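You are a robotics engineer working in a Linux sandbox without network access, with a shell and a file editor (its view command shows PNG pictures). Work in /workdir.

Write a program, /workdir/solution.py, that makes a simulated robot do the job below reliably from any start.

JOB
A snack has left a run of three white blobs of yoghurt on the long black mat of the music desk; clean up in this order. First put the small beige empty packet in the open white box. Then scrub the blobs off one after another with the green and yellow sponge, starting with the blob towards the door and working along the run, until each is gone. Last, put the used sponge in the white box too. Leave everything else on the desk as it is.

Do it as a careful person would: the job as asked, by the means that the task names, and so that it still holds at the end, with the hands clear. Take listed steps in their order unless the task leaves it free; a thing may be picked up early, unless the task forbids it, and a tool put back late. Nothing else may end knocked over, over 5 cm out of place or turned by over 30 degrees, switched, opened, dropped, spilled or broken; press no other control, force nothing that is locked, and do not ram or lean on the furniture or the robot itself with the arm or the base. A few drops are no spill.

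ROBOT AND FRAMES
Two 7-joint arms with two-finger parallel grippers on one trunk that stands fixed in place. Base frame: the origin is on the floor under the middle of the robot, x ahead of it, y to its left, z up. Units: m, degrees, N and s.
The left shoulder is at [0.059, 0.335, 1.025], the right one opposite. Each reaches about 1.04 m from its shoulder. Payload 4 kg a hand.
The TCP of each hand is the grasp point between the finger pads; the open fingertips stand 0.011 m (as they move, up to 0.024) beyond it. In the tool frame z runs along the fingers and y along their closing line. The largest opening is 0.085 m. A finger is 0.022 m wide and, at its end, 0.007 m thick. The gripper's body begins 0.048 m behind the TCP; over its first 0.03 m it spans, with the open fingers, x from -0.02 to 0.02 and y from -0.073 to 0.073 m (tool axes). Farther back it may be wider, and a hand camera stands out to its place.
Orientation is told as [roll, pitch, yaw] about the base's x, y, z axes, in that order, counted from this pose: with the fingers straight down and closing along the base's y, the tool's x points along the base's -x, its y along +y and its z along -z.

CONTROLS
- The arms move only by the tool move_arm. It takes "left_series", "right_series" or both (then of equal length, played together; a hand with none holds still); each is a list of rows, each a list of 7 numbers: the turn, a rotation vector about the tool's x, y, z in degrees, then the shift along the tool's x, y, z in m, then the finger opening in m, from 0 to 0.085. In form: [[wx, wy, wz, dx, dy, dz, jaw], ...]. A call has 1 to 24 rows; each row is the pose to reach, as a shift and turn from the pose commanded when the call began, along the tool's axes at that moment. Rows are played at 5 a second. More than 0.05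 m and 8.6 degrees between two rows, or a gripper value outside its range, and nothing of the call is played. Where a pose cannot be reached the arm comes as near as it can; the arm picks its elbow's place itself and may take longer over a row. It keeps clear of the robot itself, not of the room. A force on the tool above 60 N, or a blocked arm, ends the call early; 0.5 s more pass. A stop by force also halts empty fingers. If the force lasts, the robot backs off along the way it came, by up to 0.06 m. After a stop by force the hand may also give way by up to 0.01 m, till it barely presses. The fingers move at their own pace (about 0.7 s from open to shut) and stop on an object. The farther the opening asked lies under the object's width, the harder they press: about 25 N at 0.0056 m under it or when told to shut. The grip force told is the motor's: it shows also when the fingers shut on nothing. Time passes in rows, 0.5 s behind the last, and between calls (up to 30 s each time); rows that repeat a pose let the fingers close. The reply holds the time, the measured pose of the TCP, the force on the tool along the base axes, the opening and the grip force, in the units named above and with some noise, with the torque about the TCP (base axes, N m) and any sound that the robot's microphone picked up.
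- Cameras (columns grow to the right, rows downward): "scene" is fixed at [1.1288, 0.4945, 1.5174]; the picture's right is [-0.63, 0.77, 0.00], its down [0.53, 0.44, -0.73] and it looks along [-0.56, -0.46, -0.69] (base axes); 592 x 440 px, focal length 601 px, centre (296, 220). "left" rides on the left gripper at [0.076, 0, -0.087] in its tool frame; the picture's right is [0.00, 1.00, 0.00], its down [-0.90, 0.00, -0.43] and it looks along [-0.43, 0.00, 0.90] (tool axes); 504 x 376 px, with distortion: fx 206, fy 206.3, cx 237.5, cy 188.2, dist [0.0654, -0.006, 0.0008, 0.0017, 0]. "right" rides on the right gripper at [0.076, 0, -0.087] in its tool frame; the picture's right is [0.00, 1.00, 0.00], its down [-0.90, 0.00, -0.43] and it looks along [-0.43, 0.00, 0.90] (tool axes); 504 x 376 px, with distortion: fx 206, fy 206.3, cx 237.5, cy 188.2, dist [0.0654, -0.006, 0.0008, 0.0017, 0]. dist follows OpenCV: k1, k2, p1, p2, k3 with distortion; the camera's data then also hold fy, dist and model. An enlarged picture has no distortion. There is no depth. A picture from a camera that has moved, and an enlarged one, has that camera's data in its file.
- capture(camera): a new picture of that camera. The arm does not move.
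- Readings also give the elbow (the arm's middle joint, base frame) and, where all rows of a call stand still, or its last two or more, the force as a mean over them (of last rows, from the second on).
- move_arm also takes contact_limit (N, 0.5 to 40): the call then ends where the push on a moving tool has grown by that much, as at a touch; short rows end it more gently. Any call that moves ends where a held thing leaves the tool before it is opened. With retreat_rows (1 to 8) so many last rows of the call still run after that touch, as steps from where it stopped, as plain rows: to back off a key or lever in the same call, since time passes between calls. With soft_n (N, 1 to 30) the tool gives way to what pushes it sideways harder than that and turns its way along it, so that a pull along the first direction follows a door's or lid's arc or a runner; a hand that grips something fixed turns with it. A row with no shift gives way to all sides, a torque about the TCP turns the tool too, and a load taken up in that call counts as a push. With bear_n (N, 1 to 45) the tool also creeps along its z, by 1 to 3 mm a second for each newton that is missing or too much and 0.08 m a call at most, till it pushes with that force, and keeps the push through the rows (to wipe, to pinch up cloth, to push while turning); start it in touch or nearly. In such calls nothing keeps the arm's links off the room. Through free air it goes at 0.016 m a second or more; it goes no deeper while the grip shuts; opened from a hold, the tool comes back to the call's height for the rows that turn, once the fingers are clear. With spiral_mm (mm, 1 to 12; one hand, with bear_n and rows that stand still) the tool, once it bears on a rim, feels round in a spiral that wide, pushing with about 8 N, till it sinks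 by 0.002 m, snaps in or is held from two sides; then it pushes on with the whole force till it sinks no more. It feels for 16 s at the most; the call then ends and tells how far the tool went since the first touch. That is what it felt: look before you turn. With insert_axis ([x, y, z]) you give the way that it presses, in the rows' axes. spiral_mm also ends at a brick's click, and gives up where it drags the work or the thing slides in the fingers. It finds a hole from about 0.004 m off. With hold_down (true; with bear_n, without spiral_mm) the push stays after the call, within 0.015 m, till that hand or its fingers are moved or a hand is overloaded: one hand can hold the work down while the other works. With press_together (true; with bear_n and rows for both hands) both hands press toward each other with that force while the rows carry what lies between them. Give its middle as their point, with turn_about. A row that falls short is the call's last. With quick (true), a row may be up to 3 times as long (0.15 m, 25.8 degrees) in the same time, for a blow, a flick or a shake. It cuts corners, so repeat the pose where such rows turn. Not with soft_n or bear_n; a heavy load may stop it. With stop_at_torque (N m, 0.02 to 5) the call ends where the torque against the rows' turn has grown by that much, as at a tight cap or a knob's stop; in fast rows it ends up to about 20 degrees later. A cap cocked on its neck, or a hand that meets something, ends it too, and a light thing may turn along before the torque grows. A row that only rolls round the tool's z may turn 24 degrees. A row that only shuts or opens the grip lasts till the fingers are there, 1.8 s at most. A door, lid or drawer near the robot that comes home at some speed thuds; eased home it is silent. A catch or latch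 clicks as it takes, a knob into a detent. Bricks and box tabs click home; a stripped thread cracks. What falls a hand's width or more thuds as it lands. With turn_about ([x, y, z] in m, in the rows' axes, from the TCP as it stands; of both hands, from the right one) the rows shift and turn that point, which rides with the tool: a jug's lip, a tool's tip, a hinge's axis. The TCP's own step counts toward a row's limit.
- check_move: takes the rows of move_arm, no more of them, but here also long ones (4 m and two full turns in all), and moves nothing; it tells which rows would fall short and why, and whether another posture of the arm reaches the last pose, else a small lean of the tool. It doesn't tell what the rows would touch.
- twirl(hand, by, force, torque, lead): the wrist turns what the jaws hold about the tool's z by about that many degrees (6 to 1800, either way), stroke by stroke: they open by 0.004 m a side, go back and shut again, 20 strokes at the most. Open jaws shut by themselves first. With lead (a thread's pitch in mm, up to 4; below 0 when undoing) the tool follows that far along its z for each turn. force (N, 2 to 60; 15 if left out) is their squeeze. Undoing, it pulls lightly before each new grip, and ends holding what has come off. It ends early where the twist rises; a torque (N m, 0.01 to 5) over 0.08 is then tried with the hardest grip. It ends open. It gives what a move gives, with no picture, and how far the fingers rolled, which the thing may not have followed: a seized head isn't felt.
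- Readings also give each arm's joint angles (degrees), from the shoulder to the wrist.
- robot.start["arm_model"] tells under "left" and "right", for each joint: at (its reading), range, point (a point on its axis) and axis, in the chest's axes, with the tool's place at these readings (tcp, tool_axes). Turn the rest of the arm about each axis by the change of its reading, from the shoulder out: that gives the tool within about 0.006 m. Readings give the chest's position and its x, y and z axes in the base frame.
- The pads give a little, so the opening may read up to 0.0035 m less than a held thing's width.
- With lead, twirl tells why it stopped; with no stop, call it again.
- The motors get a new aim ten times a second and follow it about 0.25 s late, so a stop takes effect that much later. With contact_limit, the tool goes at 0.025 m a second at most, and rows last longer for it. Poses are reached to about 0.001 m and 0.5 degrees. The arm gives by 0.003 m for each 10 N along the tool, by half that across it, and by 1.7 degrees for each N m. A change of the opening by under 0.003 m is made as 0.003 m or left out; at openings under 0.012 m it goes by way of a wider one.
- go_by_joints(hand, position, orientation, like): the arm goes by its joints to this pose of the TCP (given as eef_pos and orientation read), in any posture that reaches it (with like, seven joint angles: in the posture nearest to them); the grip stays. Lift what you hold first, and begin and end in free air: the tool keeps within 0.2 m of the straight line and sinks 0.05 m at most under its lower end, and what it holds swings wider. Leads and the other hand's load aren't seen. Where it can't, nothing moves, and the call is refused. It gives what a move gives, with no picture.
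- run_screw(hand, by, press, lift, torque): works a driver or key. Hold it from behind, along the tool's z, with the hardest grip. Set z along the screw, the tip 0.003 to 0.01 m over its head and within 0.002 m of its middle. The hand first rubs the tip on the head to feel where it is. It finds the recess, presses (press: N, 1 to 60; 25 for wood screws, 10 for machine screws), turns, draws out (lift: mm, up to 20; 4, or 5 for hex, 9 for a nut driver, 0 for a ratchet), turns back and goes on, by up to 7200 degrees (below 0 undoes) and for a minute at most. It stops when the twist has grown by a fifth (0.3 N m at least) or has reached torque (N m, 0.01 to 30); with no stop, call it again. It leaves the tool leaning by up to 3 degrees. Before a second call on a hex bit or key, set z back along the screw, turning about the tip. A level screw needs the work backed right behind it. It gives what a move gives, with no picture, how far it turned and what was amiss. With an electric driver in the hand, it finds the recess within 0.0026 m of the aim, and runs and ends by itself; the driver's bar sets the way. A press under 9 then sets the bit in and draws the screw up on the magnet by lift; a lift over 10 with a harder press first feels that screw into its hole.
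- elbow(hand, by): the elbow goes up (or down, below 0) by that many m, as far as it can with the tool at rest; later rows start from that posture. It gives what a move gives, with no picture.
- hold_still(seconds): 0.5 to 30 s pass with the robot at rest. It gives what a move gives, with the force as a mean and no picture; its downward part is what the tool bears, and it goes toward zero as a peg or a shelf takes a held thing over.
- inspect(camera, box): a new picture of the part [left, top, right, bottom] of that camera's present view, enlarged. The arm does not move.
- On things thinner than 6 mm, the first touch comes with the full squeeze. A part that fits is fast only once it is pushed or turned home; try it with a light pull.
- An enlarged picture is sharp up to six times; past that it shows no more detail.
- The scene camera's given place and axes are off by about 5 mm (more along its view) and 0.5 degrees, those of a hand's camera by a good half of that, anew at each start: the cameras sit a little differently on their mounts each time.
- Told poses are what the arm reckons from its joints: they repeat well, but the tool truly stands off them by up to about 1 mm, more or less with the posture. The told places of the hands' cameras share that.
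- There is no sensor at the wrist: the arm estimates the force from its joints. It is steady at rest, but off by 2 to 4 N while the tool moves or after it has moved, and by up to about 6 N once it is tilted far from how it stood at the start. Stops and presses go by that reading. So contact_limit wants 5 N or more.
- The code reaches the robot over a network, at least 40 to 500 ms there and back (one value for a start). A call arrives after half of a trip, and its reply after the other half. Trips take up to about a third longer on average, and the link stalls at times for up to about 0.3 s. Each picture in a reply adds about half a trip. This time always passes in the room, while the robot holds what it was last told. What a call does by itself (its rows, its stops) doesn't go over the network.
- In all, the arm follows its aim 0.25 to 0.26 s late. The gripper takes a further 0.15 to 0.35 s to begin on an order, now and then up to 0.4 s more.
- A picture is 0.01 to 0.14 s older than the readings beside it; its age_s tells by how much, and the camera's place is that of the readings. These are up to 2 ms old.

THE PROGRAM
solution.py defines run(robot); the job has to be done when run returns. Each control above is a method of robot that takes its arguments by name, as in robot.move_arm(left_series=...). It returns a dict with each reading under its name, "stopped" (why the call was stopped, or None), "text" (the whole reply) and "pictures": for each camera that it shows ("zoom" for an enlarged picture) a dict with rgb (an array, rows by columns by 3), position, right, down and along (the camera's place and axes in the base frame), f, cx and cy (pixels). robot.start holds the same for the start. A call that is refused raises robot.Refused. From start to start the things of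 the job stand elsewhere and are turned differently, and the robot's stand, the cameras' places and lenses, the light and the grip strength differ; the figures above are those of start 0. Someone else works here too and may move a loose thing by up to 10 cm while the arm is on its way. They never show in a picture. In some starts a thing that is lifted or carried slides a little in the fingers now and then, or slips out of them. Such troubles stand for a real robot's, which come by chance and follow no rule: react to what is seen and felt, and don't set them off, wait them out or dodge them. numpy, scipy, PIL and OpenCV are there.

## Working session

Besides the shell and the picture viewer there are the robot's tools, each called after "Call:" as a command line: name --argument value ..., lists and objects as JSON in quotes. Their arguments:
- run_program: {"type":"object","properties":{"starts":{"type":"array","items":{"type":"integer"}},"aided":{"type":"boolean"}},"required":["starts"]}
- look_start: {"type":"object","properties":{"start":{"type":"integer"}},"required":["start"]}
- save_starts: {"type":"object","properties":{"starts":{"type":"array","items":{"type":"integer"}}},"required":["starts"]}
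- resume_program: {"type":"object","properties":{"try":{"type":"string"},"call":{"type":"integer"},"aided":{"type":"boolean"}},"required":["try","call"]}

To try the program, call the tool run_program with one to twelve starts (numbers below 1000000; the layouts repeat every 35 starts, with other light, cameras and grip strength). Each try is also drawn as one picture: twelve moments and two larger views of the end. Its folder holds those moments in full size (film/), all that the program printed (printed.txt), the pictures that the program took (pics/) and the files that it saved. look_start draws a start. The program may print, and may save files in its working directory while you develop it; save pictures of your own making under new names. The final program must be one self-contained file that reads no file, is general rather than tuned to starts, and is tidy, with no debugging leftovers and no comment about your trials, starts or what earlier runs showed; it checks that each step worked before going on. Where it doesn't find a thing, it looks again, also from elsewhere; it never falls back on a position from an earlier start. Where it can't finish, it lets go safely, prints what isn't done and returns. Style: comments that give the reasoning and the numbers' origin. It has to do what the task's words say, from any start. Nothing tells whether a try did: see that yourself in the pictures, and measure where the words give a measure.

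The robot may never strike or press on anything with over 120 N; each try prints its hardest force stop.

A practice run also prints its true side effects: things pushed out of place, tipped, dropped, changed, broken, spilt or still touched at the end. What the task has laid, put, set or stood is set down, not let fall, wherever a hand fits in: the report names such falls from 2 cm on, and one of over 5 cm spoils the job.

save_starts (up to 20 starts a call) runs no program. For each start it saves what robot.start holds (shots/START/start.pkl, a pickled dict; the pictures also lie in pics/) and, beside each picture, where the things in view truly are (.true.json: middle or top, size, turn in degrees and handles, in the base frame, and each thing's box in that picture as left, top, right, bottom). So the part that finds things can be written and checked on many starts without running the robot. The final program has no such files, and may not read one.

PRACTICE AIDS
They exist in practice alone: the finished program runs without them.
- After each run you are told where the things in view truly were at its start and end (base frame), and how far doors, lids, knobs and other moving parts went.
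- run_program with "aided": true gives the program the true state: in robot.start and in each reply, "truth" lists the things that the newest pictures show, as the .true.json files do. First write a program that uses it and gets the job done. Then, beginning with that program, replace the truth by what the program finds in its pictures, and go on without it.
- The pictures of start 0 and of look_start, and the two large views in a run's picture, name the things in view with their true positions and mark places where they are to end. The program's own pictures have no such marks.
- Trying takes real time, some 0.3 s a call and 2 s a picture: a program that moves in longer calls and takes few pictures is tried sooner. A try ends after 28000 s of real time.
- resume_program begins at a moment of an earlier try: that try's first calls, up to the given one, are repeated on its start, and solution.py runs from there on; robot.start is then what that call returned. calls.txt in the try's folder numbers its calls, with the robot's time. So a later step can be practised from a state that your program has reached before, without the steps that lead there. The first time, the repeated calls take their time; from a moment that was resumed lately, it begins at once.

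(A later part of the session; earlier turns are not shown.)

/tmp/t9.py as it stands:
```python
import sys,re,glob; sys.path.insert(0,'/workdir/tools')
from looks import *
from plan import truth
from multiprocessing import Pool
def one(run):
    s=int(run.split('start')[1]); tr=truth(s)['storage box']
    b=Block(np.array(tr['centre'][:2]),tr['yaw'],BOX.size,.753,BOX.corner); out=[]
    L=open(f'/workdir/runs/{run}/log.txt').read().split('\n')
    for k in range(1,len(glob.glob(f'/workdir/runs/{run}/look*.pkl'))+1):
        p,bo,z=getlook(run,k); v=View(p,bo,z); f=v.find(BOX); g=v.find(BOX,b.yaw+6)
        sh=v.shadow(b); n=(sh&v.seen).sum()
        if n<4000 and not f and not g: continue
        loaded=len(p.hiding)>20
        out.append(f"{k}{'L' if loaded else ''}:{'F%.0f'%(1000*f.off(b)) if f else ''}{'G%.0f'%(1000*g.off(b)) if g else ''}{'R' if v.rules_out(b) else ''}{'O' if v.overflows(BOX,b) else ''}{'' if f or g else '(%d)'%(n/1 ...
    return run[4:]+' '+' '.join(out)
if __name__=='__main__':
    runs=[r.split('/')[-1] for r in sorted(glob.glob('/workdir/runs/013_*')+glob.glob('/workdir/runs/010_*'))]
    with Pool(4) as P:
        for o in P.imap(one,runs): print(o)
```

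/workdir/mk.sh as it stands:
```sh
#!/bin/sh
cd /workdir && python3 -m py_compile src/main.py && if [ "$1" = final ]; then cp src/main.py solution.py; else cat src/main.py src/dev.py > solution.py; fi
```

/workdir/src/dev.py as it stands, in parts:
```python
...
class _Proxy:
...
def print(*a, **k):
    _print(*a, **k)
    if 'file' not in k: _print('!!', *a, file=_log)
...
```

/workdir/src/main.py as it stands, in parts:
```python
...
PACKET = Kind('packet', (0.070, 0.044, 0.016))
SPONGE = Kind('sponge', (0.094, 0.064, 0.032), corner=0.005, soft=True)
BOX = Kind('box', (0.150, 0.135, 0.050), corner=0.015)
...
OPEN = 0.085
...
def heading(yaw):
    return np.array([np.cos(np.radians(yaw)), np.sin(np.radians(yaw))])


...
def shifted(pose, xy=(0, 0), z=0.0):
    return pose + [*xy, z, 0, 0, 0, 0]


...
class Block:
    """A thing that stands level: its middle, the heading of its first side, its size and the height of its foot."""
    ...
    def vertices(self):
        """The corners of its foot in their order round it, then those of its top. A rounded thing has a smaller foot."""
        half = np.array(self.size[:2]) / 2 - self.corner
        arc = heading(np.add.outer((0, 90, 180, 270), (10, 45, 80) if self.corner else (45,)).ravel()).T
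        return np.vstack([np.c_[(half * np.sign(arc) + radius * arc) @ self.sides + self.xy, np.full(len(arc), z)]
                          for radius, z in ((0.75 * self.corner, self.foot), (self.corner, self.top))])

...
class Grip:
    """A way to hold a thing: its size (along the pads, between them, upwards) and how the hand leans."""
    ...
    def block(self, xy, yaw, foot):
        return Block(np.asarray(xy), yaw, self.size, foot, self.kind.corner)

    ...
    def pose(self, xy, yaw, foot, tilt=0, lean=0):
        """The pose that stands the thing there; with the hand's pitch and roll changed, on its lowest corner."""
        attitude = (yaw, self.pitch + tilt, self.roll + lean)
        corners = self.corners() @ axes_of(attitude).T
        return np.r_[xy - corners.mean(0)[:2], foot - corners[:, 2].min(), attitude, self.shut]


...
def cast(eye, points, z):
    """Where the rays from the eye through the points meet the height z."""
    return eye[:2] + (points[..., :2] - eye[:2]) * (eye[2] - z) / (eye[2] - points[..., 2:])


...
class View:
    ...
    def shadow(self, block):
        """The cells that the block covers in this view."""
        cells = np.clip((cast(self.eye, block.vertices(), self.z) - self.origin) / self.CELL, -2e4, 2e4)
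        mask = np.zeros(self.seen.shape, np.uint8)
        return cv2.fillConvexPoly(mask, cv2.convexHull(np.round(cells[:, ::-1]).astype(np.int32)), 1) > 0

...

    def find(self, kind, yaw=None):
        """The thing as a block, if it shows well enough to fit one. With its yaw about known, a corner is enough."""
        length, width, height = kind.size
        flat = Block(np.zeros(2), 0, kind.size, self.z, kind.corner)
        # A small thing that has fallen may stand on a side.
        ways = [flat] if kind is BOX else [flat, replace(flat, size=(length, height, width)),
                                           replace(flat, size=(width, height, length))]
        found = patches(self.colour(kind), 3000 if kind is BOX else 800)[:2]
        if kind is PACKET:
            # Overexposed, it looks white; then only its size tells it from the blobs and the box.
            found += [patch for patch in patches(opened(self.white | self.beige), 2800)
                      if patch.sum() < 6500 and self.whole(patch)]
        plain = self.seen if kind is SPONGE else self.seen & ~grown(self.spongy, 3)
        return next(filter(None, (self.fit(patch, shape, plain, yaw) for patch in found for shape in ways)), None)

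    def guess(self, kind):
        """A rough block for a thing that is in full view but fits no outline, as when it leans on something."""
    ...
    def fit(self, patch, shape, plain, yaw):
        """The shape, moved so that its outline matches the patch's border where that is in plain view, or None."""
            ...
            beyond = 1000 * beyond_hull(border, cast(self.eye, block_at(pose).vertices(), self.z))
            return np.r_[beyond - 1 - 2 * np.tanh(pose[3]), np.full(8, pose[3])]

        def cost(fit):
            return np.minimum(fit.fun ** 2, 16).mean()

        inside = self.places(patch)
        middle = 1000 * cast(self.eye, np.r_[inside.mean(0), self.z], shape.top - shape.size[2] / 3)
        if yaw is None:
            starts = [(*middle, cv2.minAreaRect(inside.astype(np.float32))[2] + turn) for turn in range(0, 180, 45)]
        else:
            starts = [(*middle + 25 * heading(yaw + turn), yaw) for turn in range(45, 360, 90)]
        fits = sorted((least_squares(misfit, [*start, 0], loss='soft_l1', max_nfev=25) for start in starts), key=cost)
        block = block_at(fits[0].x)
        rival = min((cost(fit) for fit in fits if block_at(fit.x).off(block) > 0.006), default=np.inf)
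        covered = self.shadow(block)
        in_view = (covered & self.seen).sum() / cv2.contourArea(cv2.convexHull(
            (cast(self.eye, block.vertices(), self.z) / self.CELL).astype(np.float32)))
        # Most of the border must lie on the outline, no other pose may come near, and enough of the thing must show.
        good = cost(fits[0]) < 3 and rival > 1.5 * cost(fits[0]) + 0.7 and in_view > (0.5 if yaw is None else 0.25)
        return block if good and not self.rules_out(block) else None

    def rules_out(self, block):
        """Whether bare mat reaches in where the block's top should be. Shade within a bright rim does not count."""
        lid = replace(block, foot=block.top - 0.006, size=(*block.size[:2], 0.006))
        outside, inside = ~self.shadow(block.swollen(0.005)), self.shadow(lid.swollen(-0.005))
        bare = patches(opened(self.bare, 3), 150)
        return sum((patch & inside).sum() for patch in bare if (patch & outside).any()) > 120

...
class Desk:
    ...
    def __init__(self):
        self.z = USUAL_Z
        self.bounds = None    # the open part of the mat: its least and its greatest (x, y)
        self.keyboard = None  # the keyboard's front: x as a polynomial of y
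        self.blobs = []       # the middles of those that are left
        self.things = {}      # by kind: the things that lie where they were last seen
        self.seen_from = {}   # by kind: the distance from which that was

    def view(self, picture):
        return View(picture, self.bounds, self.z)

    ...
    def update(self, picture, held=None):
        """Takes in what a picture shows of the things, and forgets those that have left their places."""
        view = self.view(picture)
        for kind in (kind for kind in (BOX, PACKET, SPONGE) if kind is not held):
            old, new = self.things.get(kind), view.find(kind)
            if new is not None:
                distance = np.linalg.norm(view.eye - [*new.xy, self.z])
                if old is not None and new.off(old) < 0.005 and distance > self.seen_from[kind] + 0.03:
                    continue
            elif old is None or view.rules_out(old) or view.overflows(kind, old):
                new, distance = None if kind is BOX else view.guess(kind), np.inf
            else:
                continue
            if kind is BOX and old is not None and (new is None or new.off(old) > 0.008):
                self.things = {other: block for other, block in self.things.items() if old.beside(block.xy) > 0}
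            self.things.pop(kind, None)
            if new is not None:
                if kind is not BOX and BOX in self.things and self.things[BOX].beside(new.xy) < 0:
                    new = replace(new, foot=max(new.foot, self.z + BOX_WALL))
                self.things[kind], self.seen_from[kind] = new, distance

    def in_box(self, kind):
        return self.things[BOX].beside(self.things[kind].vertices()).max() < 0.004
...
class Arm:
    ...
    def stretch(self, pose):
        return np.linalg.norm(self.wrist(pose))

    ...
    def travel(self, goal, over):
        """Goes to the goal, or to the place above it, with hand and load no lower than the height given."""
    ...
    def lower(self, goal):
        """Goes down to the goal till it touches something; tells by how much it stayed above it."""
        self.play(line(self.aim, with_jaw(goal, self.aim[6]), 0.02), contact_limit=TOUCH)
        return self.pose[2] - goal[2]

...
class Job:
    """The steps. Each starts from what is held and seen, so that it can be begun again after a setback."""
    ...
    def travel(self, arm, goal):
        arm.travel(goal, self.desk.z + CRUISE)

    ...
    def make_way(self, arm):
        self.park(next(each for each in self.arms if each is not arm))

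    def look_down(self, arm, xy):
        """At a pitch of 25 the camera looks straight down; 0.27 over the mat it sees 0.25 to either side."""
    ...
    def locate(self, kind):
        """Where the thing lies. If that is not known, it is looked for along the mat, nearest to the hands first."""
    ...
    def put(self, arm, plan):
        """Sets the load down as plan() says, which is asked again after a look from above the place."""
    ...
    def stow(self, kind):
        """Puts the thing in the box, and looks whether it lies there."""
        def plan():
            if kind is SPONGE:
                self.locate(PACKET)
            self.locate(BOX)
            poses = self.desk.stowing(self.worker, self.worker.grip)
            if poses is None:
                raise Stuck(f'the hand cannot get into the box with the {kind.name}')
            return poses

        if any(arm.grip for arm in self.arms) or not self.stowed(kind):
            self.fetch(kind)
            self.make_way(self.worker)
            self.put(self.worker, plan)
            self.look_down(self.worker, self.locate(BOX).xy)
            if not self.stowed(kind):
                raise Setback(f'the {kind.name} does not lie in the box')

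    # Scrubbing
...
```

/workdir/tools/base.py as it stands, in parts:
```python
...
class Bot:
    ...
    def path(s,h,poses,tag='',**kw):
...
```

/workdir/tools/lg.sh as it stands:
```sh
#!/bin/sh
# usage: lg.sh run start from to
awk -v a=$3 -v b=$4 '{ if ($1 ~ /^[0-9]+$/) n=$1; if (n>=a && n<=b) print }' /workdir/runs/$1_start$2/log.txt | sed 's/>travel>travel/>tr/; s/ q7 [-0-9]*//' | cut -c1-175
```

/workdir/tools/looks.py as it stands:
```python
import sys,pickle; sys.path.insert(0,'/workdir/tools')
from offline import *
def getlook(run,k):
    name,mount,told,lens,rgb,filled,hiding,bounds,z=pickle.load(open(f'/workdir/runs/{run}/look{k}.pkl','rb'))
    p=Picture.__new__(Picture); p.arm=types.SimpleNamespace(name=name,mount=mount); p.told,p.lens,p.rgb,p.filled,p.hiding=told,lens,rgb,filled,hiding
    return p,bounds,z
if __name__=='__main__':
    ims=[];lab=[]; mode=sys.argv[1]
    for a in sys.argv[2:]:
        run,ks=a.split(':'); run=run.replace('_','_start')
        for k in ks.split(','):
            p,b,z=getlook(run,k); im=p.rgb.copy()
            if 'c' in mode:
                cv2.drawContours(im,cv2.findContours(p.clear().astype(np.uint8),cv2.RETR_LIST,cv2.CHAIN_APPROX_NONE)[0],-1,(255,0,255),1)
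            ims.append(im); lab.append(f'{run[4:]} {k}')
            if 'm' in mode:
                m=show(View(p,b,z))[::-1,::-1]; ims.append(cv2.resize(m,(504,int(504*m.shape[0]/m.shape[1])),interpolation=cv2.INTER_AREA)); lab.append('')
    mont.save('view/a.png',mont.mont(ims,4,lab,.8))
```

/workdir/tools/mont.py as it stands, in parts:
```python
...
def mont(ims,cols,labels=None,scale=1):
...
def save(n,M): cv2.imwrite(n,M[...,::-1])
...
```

View /workdir/view/a.png

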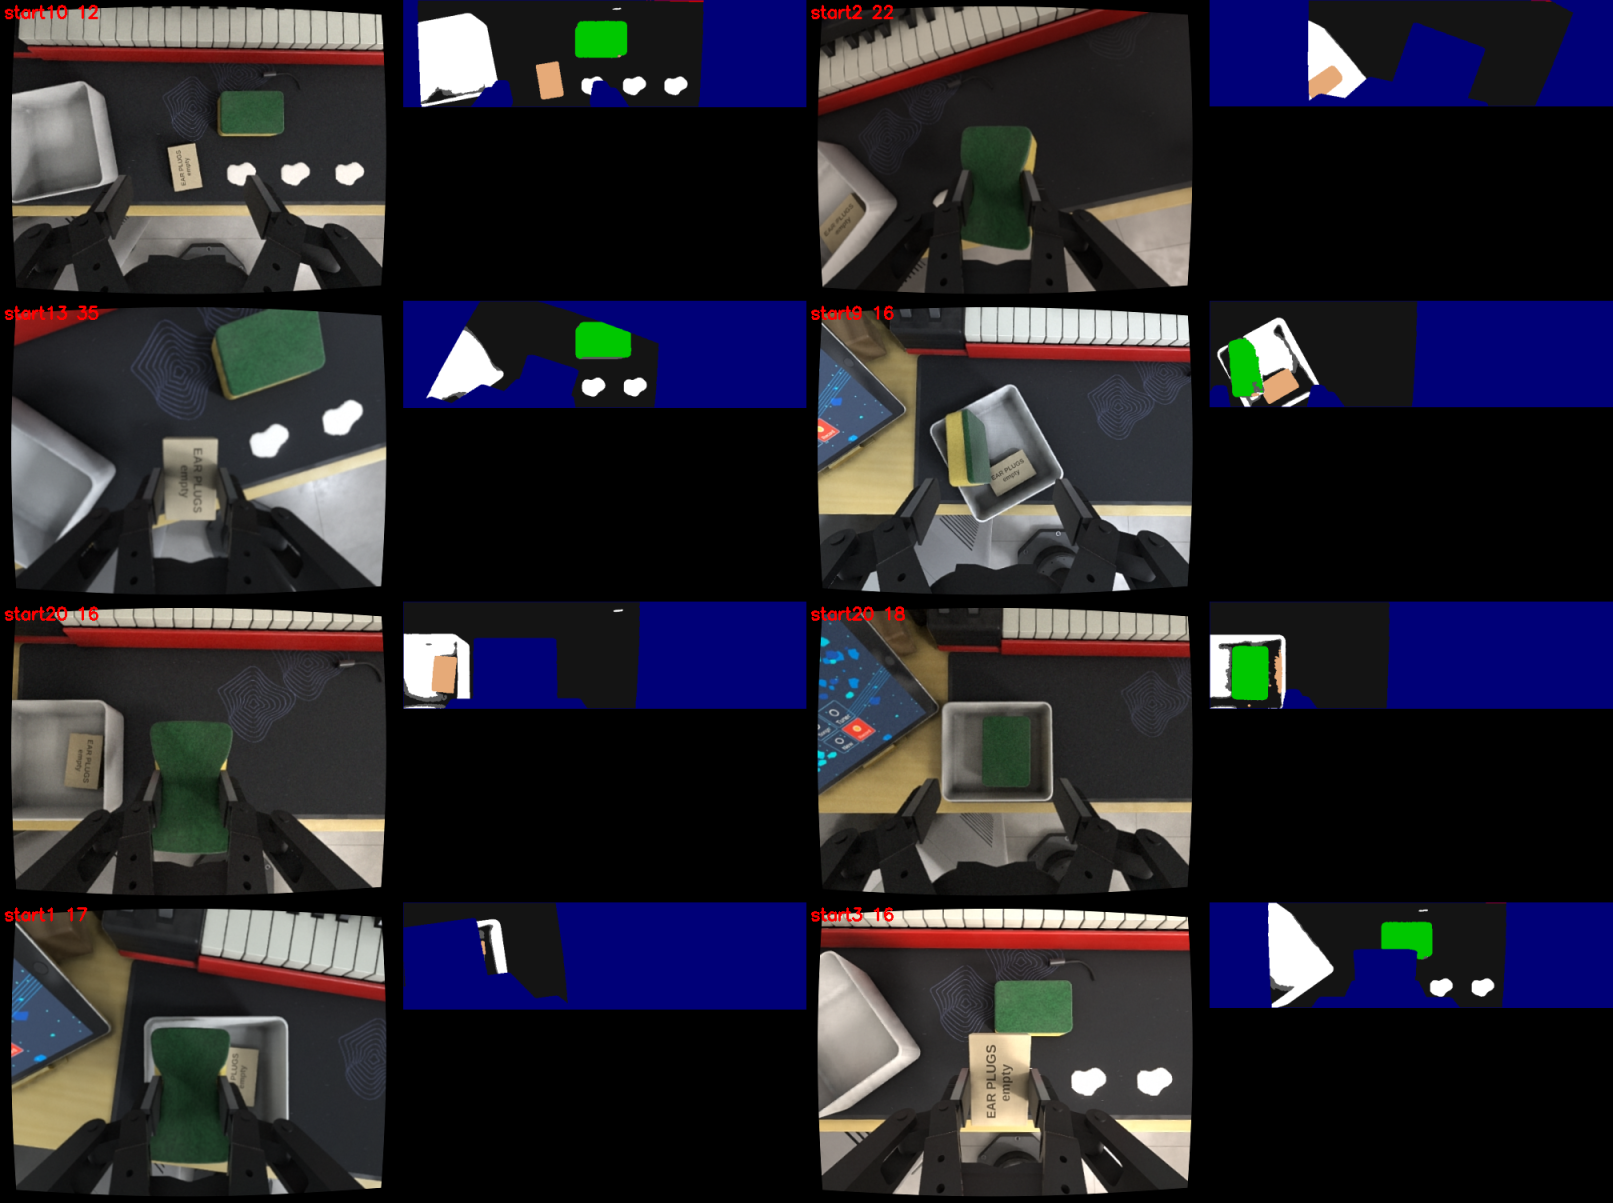

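```bash
cd /workdir && python3 - <<'E'
p='src/main.py'; s=open(p).read()
def rep(a,b,n=1):
    global s
    assert s.count(a)==n,(s.count(a),a)
    s=s.replace(a,b)
rep('''    def find(self, kind, yaw=None):
        """The thing as a block, if it shows well enough to fit one. With its yaw about known, a corner is enough."""
''','''    def find(self, kind, yaw=None, share=0.5):
        """The thing as a block, if that share of it shows and fits one. A yaw that it once had settles a doubt."""
''')
rep('''        return next(filter(None, (self.fit(patch, shape, plain, yaw) for patch in found for shape in ways)), None)
''','''        blocks = (self.fit(patch, shape, plain, yaw) for patch in found for shape in ways)
        return next((block for block in blocks if block and self.share(block) > share and not self.rules_out(block)), None)
''')
rep('''        def cost(fit):
            return np.minimum(fit.fun ** 2, 16).mean()
''','''        def cost(fit):
            turned = yaw is not None and abs((fit.x[2] - yaw + 90) % 180 - 90) > 45
            return np.minimum(fit.fun ** 2, 16).mean() + 1.5 * turned
''')
rep('''        if yaw is None:
            starts = [(*middle, cv2.minAreaRect(inside.astype(np.float32))[2] + turn) for turn in range(0, 180, 45)]
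        else:
            starts = [(*middle + 25 * heading(yaw + turn), yaw) for turn in range(45, 360, 90)]
''','''        starts = [(*middle, cv2.minAreaRect(inside.astype(np.float32))[2] + turn) for turn in range(0, 180, 45)]
        if yaw is not None:
            starts += [(*middle + 25 * heading(yaw + turn), yaw) for turn in range(45, 360, 90)]
''')
i=s.index("        covered = self.shadow(block)\n"); j=s.index("    def rules_out(self, block):")
s=s[:i]+'''        # Most of the border must lie on the outline, and no other pose may come near.
        return block if cost(fits[0]) < 3 and rival > 1.5 * cost(fits[0]) + 0.7 else None

    def share(self, block):
        """How much of the block is in view."""
        corners = (cast(self.eye, block.vertices(), self.z) / self.CELL).astype(np.float32)
        return (self.shadow(block) & self.seen).sum() / cv2.contourArea(cv2.convexHull(corners))

'''+s[j:]
rep('''        self.seen_from = {}   # by kind: the distance from which that was
''','''        self.seen_from = {}   # by kind: the distance from which that was
        self.box_yaw = None   # as last seen; the box is so nearly square that a part of it does not tell
''')
rep('''            old, new = self.things.get(kind), view.find(kind)
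''','''            old, new = self.things.get(kind), view.find(kind, self.box_yaw if kind is BOX else None)
''')
rep('''                new, distance = None if kind is BOX else view.guess(kind), np.inf
''','''                new, distance = view.find(BOX, self.box_yaw, 0.3) if kind is BOX else view.guess(kind), np.inf
''')
rep('''                self.things[kind], self.seen_from[kind] = new, distance
''','''                self.things[kind], self.seen_from[kind] = new, distance
                self.box_yaw = new.yaw if kind is BOX else self.box_yaw
''')
open(p,'w').write(s)
E
sed -i 's/f=v.find(BOX); g=v.find(BOX,b.yaw+6)/f=v.find(BOX,b.yaw+3); g=None if f else v.find(BOX,b.yaw+3,.3)/' /tmp/t9.py; time python3 /tmp/t9.py | cut -c1-200
```

```text
start0 1:F2 8L:(12) 9:(9) 10:(7) 12:F2 13:(5) 15L:F2 16L:G1 17:F1 24L:(6) 25:F1
start2 1:F2 2:F3 4:(10) 12:(6) 15L:G2 16:F1 22L:(13) 23L:(6) 24:F1
start9 1:F3 8L:G2 9:F2 15L:(4) 16:R(27) 17:F1 18:F2 19:(25) 20:(6) 24:(18) 25:G2 26:(12)
start1 1:F2 8L:F1 9L:(10) 10:F1 16L:F1 17L:(5) 18:F1
start10 1:F3 8L:(9) 9:(8) 10:(10) 12:(27) 13:G2 15L:F3 16L:G1 17:F2 23L:F3 24L:(4) 25:F3
start11 1:F0 2:(7) 4:(6) 11L:F2 12:F3 13:F3 14:(12) 15L:F3 16L:G2 17:F2 23L:F4 24L:(5) 25:F2
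start13 1:F3 8L:(10) 9:(9) 10:(9) 12L:F4 13L:G2 14L:F4 15L:F4 16L:G2 17L:F5 18L:F4 19L:G2 20L:F5 21L:F4 22L:G2 23L:F4 24L:F4 25L:G2 26L:F4 27L:(24) 28L:G2 29L:F4 30L:(25) 31L:G2 32L:F4 33L:F4 34L:G2 3
start14 1:F3 8L:F3 9:F3 10:(19) 11:(7) 12L:F3 13L:G2 14:F2 19L:(4) 20L:F3 21L:(6) 22:F2
start20 1:F1 8L:(21) 9L:(6) 10:(25) 16L:(21) 18:F2
start3 1:F1 9L:(17) 14L:F2 15L:G1 16L:(20) 17L:F1 18L:F2 19L:G1 20L:(19) 21L:F1 22L:F2 23L:G1 24L:(19) 25L:F1 26L:F2 27L:G1 28L:(19) 29L:F1 30L:F1 31L:G1 32L:(19) 33L:F1 34L:F2 35L:G1 36L:(19) 37L:F2 
start4 1:F3 8L:(5) 9:(4) 12L:G3 13L:G1 14L:F4 15L:(5) 17L:F4 18L:(5)
start5 1:F3 12L:F3 13L:(9) 14:F2 20L:F3 21L:(7) 22:F2
start7 1:F1 8L:(5) 9:(4) 10:(8) 12L:F2 13L:G1 14:F1 20L:F1 21L:(5) 22:F0
start8 1:F4 2:(5) 10:(8) 13L:(16) 14:G5 15:(16) 16:(4) 17:F3 18:(14) 20L:F4 21L:G2 22:F2 27L:(5) 28L:F3 29L:(7) 30:F2
start9 1:F4 10L:F3 11L:G3 12L:F4 13L:(7) 16L:F4 17L:(8) 20L:(14) 21:(11)
real	0m16.702s
user	0m32.605s
sys	0m0.183s
```

```bash
cd /workdir && python3 - <<'E'
p='src/main.py'; s=open(p).read()
a='''            self.make_way(self.worker)
            self.put(self.worker, plan)
'''
b='''            self.make_way(self.worker)
            if kind is SPONGE:
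                # Held over the box it would hide too much of it.
                self.look_down(self.worker, self.locate(BOX).xy)
            self.put(self.worker, plan)
'''
assert s.count(a)==1; open(p,'w').write(s.replace(a,b))
E
grep survey runs/013_start9/log.txt | tail -1; sed -n 24,32p runs/013_start9/calls.txt | cut -c1-120
cat > src/restore.py <<'E'

def restore(robot, bounds, blobs, mounts, things):
    job = Job(robot); d = job.desk
    d.bounds = np.reshape(bounds, (2, 2)); d.keyboard = np.array([0, d.bounds[1, 0]]); d.blobs = [np.array(b) for b in blobs]
    for a, m in zip(job.arms, mounts): a.mount = np.array(m) / 1000
    for a in job.arms:
        a.aim[3] = a.pose[3] = (a.pose[3] * a.side % 360) * a.side
    for kind, (x, y, yaw) in things.items():
        d.things[kind] = Block(np.array([x, y]), yaw, kind.size, d.z, kind.corner); d.seen_from[kind] = .3
    d.box_yaw = things[BOX][2]
    return job
E
```

```text
   survey 0.753 [0.573 -0.393 0.805 0.481] ['[0.619 -0.110]', '[0.619 -0.020]', '[0.619 0.069]'] left ['[-0.1 -0.3 1.3 -1.2 2.3 2.0]', '[0.7 -0.3 -1.9 2.4 1.2 2.2]']
24 52.7 s move_arm
25 55.9 s move_arm
26 56.0 s capture
27 58.0 s move_arm
28 59.7 s move_arm
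29 62.1 s move_arm
30 62.2 s capture
31 65.6 s move_arm
32 65.6 s capture
```

```bash
cd /workdir && cat > src/exp1.py <<'E'

def run(robot):
    robot = _Proxy(robot)
    job = restore(robot, [0.573, -0.393, 0.805, 0.481], [[0.619, -0.110], [0.619, -0.020], [0.619, 0.069]],
                  [[-0.1, -0.3, 1.3, -1.2, 2.3, 2.0], [0.7, -0.3, -1.9, 2.4, 1.2, 2.2]], {BOX: (.65, .353, 29), SPONGE: (.713, .06, 90)})
    L, R = job.arms
    L.grip = Grip(PACKET, PACKET.size, 15, 0); L.aim[6] = L.grip.shut
    z = L.aim[2]
    job.travel(L, L.aim)
    for xy, slide in (((0.70, -0.13), 0), ((0.70, -0.06), 0), ((0.64, -0.2), 0), ((0.64, 0.16), 0)):
        pose = L.grip.pose(np.array(xy), 180 if xy[1] > -.15 else 150, job.desk.z)
        job.travel(L, pose)
        print(xy, L.stretch(pose), L.lower(shifted(pose, z=-0.001)))
        job.travel(L, L.aim)
    job.travel(L, np.array([.62, .2, .88, 180, 25, 0, L.grip.shut]))
    job.travel(R, np.array([.62, -.12, .95, -180, 28, 0, OPEN]))
    robot.capture(camera='right')
    robot.inspect(camera='right', box=[100, 50, 400, 300])
    robot.capture(camera='left')
E
cat src/main.py src/dev.py src/restore.py src/exp1.py > solution.py
```

```text
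(no output)
```

Call:
resume_program --try "013_start9" --call 27

```text
start 9: the program ran to its end; ended at 92 s after 18 calls; force stops 0; side effects: empty packet is still touched; picture: runs/014_start9/film.png
truly, at the start (base frame, m): empty packet middle [0.616, -0.213, 0.761], turned 3.0 degrees; storage box middle [0.651, 0.354, 0.778], turned 29.0 degrees; sponge middle [0.715, 0.06, 0.769]; desk mat middle [0.694, 0.044, 0.751], turned -90.0 degrees
truly, at the end (base frame, m): empty packet middle [0.63, 0.2, 0.862], turned -1.0 degrees; storage box middle [0.651, 0.354, 0.778], turned 29.0 degrees; sponge middle [0.715, 0.06, 0.769]; desk mat middle [0.694, 0.044, 0.751], turned -90.0 degrees; low d piano key middle [0.873, 0.201, 0.793], turned to -0.0 degrees (shut 0.0, open 3.0); low e piano key middle [0.872, 0.175, 0.793], turned to -0.0 degrees (shut 0.0, open 3.0); low c piano key middle [0.873, 0.226, 0.793], turned to -0.0 degrees (shut 0.0, open 3.0); low f piano key middle [0.871, 0.157, 0.793], turned to -0.0 degrees (shut 0.0, open 3.0); lowest b piano key middle [0.873, 0.245, 0.793], turned to -0.0 degrees (shut 0.0, open 3.0); low g piano key middle [0.87, 0.132, 0.793], turned to -0.0 degrees (shut 0.0, open 3.0); lowest a piano key middle [0.873, 0.27, 0.793], turned to -0.0 degrees (shut 0.0, open 3.0); low a piano key middle [0.87, 0.107, 0.793], turned to -0.0 degrees (shut 0.0, open 3.0); short adapter cable middle [0.776, -0.002, 0.757], turned -90.0 degrees; lowest g piano key middle [0.873, 0.295, 0.793], turned to -0.0 degrees (shut 0.0, open 3.0); low b piano key middle [0.87, 0.082, 0.793], turned to -0.0 degrees (shut 0.0, open 3.0); lowest f piano key middle [0.874, 0.32, 0.793], turned to -0.0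 degrees (shut 0.0, open 3.0)
truly, parts that move: high a piano key turns from 0 (shut) to 3 (open) degrees: -0 at the start, -0 to -0 on the way, -0 at the end; high b piano key turns from 0 (shut) to 3 (open) degrees: -0 at the start, -0 to -0 on the way, -0 at the end; high g piano key turns from 0 (shut) to 3 (open) degrees: -0 at the start, -0 to -0 on the way, -0 at the end; highest c piano key turns from 0 (shut) to 3 (open) degrees: -0 at the start, -0 to -0 on the way, -0 at the end; high f piano key turns from 0 (shut) to 3 (open) degrees: -0 at the start, -0 to -0 on the way, -0 at the end; highest d piano key turns from 0 (shut) to 3 (open) degrees: -0 at the start, -0 to -0 on the way, -0 at the end; high e piano key turns from 0 (shut) to 3 (open) degrees: -0 at the start, -0 to -0 on the way, -0 at the end; highest e piano key turns from 0 (shut) to 3 (open) degrees: -0 at the start, -0 to -0 on the way, -0 at the end
(0.7, -0.13) 0.7271688278007499 0.0012390747685226966
(0.7, -0.06) 0.6845147946721946 0.0013390747685226856
(0.64, -0.2) 0.7095963697893692 0.0011390747685227076
(0.64, 0.16) 0.5291147628319992 0.0010390747685227186
```

```bash
cd /workdir && python3 - <<'E'
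import sys,glob,cv2; sys.path.insert(0,'tools'); import mont
f=sorted(glob.glob('runs/014_start9/pics/*.png'))[-3:]; print(f)
mont.save('view/a.png',mont.mont([cv2.resize(cv2.imread(x)[...,::-1],(504,376)) for x in f],3,[x[-14:] for x in f]))
E
```

```text
['runs/014_start9/pics/056_right.png', 'runs/014_start9/pics/057_zoom.png', 'runs/014_start9/pics/058_left.png']
```

View /workdir/view/a.png

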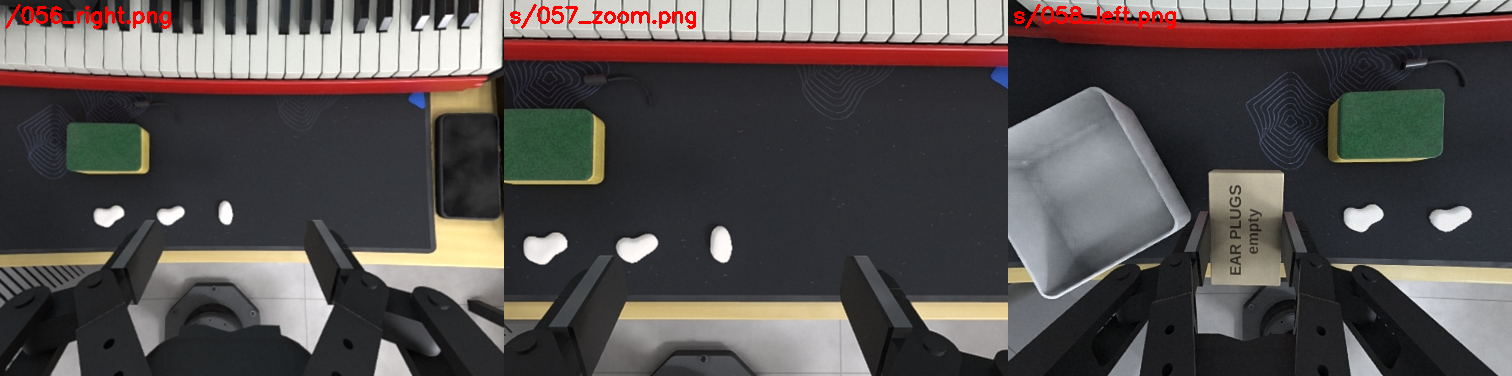

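```bash
cd /workdir && python3 - <<'E'
import sys; sys.path.insert(0,'tools')
from looks import *
ims=[];lab=[]
for run,k in (('013_start9',10),('013_start9',12),('013_start9',16),('013_start9',20),('013_start9',21),('013_start4',12),('013_start4',14),('013_start4',17),('013_start3',38),('013_start13',33)):
    p,b,z=getlook(run,k); ims.append(cv2.resize(p.rgb[80:320,0:240],None,fx=1.3,fy=1.3,interpolation=cv2.INTER_CUBIC)); lab.append(f'{run[4:]} {k}')
mont.save('view/a.png',mont.mont(ims,5,lab))
E
sh tools/lg.sh 013 9 28 37; grep -A12 -e '^--3[3-5]$' runs/013_start9/texts.txt | grep -i -E "sound|heard|stop" | head
```

```text
28 t59.7  stow>pick>tr l6 [0.6409 -0.1279 0.8503] ypr[-174 15 -0] w43.2 g17.8 F[-0.9 -0.7 -1.2]  
29 t62.1  stow>look_down>tr l9 [0.6230 0.1804 0.8734] ypr[-180 28 -0] w43.2 g17.7 F[-2.0 -1.1 -1.2]  
30   look10 l sponge [0.712 0.062] y90 h32 err[-3 2]; box [0.649 0.353] y28 h50 err[-2 -1]-1
31 t65.6  stow>put>tr l12 [0.6246 0.3446 0.8548] ypr[118 15 10] w43.2 g16.9 F[-1.3 -0.2 -0.5]  
32   look11 l 
33 t66.6  stow>put>tr l1 [0.6246 0.3444 0.8546] ypr[118 15 10] w43.2 g17.6 F[-0.6 -0.6 -1.0]  
34 t70.2  stow>put>lower l4 [0.6249 0.3439 0.7881] ypr[118 15 10] w43.2 g18.0 F[-1.0 -0.1 1.7] STOP stopped in row 4 (left hand): the force on the tool changed by as much as w
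!! Trying again: the box moved while the hand came down.
36 t74.5  stow>locate>look_down>tr l17 [0.6228 0.2114 0.8726] ypr[180 28 -0] w43.2 g17.9 F[-1.3 -1.0 -1.4]  
37   look12 l sponge [0.713 0.061] y90 h32 err[-2 1]
```

View /workdir/view/a.png

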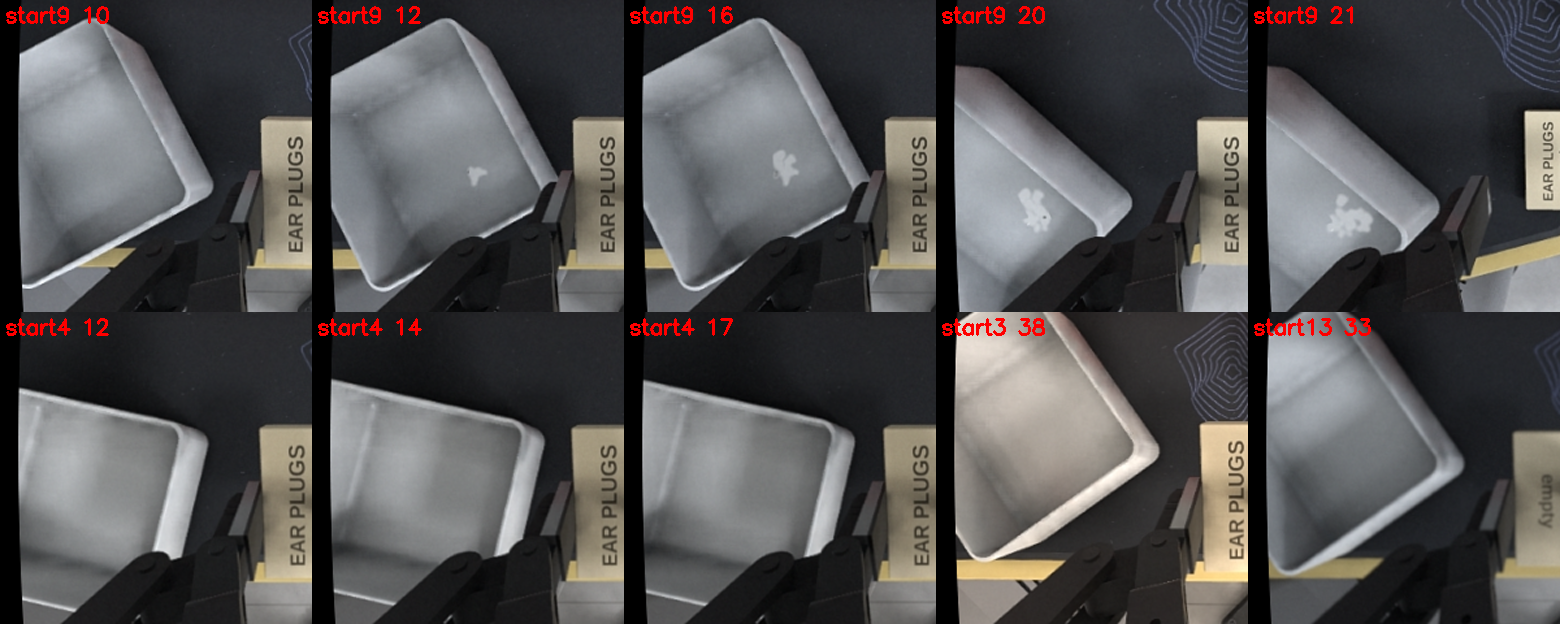

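```bash
cd /workdir && for r in runs/013_start* runs/010_start* runs/00[4-8]*; do [ -f $r/log.txt ] && grep -B3 -A4 -H "slipped out" $r/log.txt | sed 's/runs\///; s/\/log.txt//; s/>travel>travel/>tr/; s/ q7 [-0-9]*//; s/ F\[[^]]*\]//' | cut -c1-150; done
```

```text
013_start10-38 t79.3  stow>pick>close l2 [0.7241 0.0934 0.7799] ypr[-160 15 -0] w43.5 g7.7  
013_start10-39 t81.1  stow>pick>tr l6 [0.7240 0.0935 0.8500] ypr[-160 15 -0] w43.5 g6.9  
013_start10-40 t82.5  stow>look_down>tr l5 [0.7225 0.1259 0.8705] ypr[-178 26 0] w40.0 g0.1 STOP stopped in row 5 (left hand): the held thing left the
013_start10:!! Trying again: the packet slipped out of the left hand.
013_start10-41 t83.5  stow>locate>look_down>tr l2 [0.7214 0.1052 0.9135] ypr[180 28 0] w85.3 g0.1  
013_start10-42   look12 l packet [0.731 0.111] y9 h16 err[-1 -1]0; box [0.773 0.308] y101 h50 err[3 8]90
013_start10-43 t85.2  stow>pick>tr l3 [0.7259 0.1103 0.8430] ypr[-170 15 -0] w64.4 g0.1  
013_start10-44   look13 l packet [0.730 0.111] y9 h16 err[-2 -1]0
013_start8-29 t66.0  stow>pick>close r2 [0.8019 -0.2971 0.7805] ypr[-104 20 0] w43.3 g12.5  
013_start8-30 t67.9  stow>pick>tr r6 [0.7970 -0.2969 0.8508] ypr[-104 20 0] w43.3 g12.7  
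013_start8-31 t70.5  stow>lay_down>put>tr r14 [0.7521 -0.0824 0.8510] ypr[-162 20 -0] w39.7 g0.2 STOP stopped in row 9 (right hand): the held thing le
013_start8:!! Trying again: the packet slipped out of the right hand.
013_start8-32 t72.2  stow>locate>look_down>tr r4 [0.7218 -0.0567 0.9132] ypr[180 28 -0] w85.3 g0.1  
013_start8-33   look10 r packet [0.768 -0.131] y32 h16 err[-1 -0]0; sponge [0.813 -0.040] y90 h32 err[-2 0]
013_start8-34 t75.7  stow>pick>tr r7 [0.7650 -0.1326 0.8430] ypr[-148 15 -0] w64.5 g0.1  
013_start8-35   look11 r packet [0.768 -0.130] y32 h16 err[-1 1]0; sponge [0.814 -0.040] y90 h32 err[-1 -0]
--
013_start8-54 t110.1  stow>pick>close l2 [0.7255 0.0633 0.7809] ypr[178 15 0] w43.3 g12.1  
013_start8-55 t112.0  stow>pick>tr l6 [0.7248 0.0635 0.8508] ypr[178 15 0] w43.3 g11.8  
013_start8-56 t113.3  stow>look_down>tr l3 [0.7224 0.0553 0.8735] ypr[-180 28 0] w39.7 g0.1 STOP stopped in row 3 (left hand): the held thing left the
013_start8:!! Trying again: the packet slipped out of the left hand.
013_start8-57 t114.9  stow>locate>look_down>tr l2 [0.7221 0.0557 0.9134] ypr[-180 28 0] w85.3 g0.1  
013_start8-58   look17 l packet [0.729 0.057] y178 h16 err[-2 -0]0; box [0.764 0.223] y134 h50 err[-1 -2]0
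013_start8-59 t116.8  stow>pick>tr l3 [0.7254 0.0569 0.8437] ypr[179 15 0] w64.5 g0.0  
013_start8-60   look18 l packet [0.728 0.057] y178 h16 err[-3 -0]0
```

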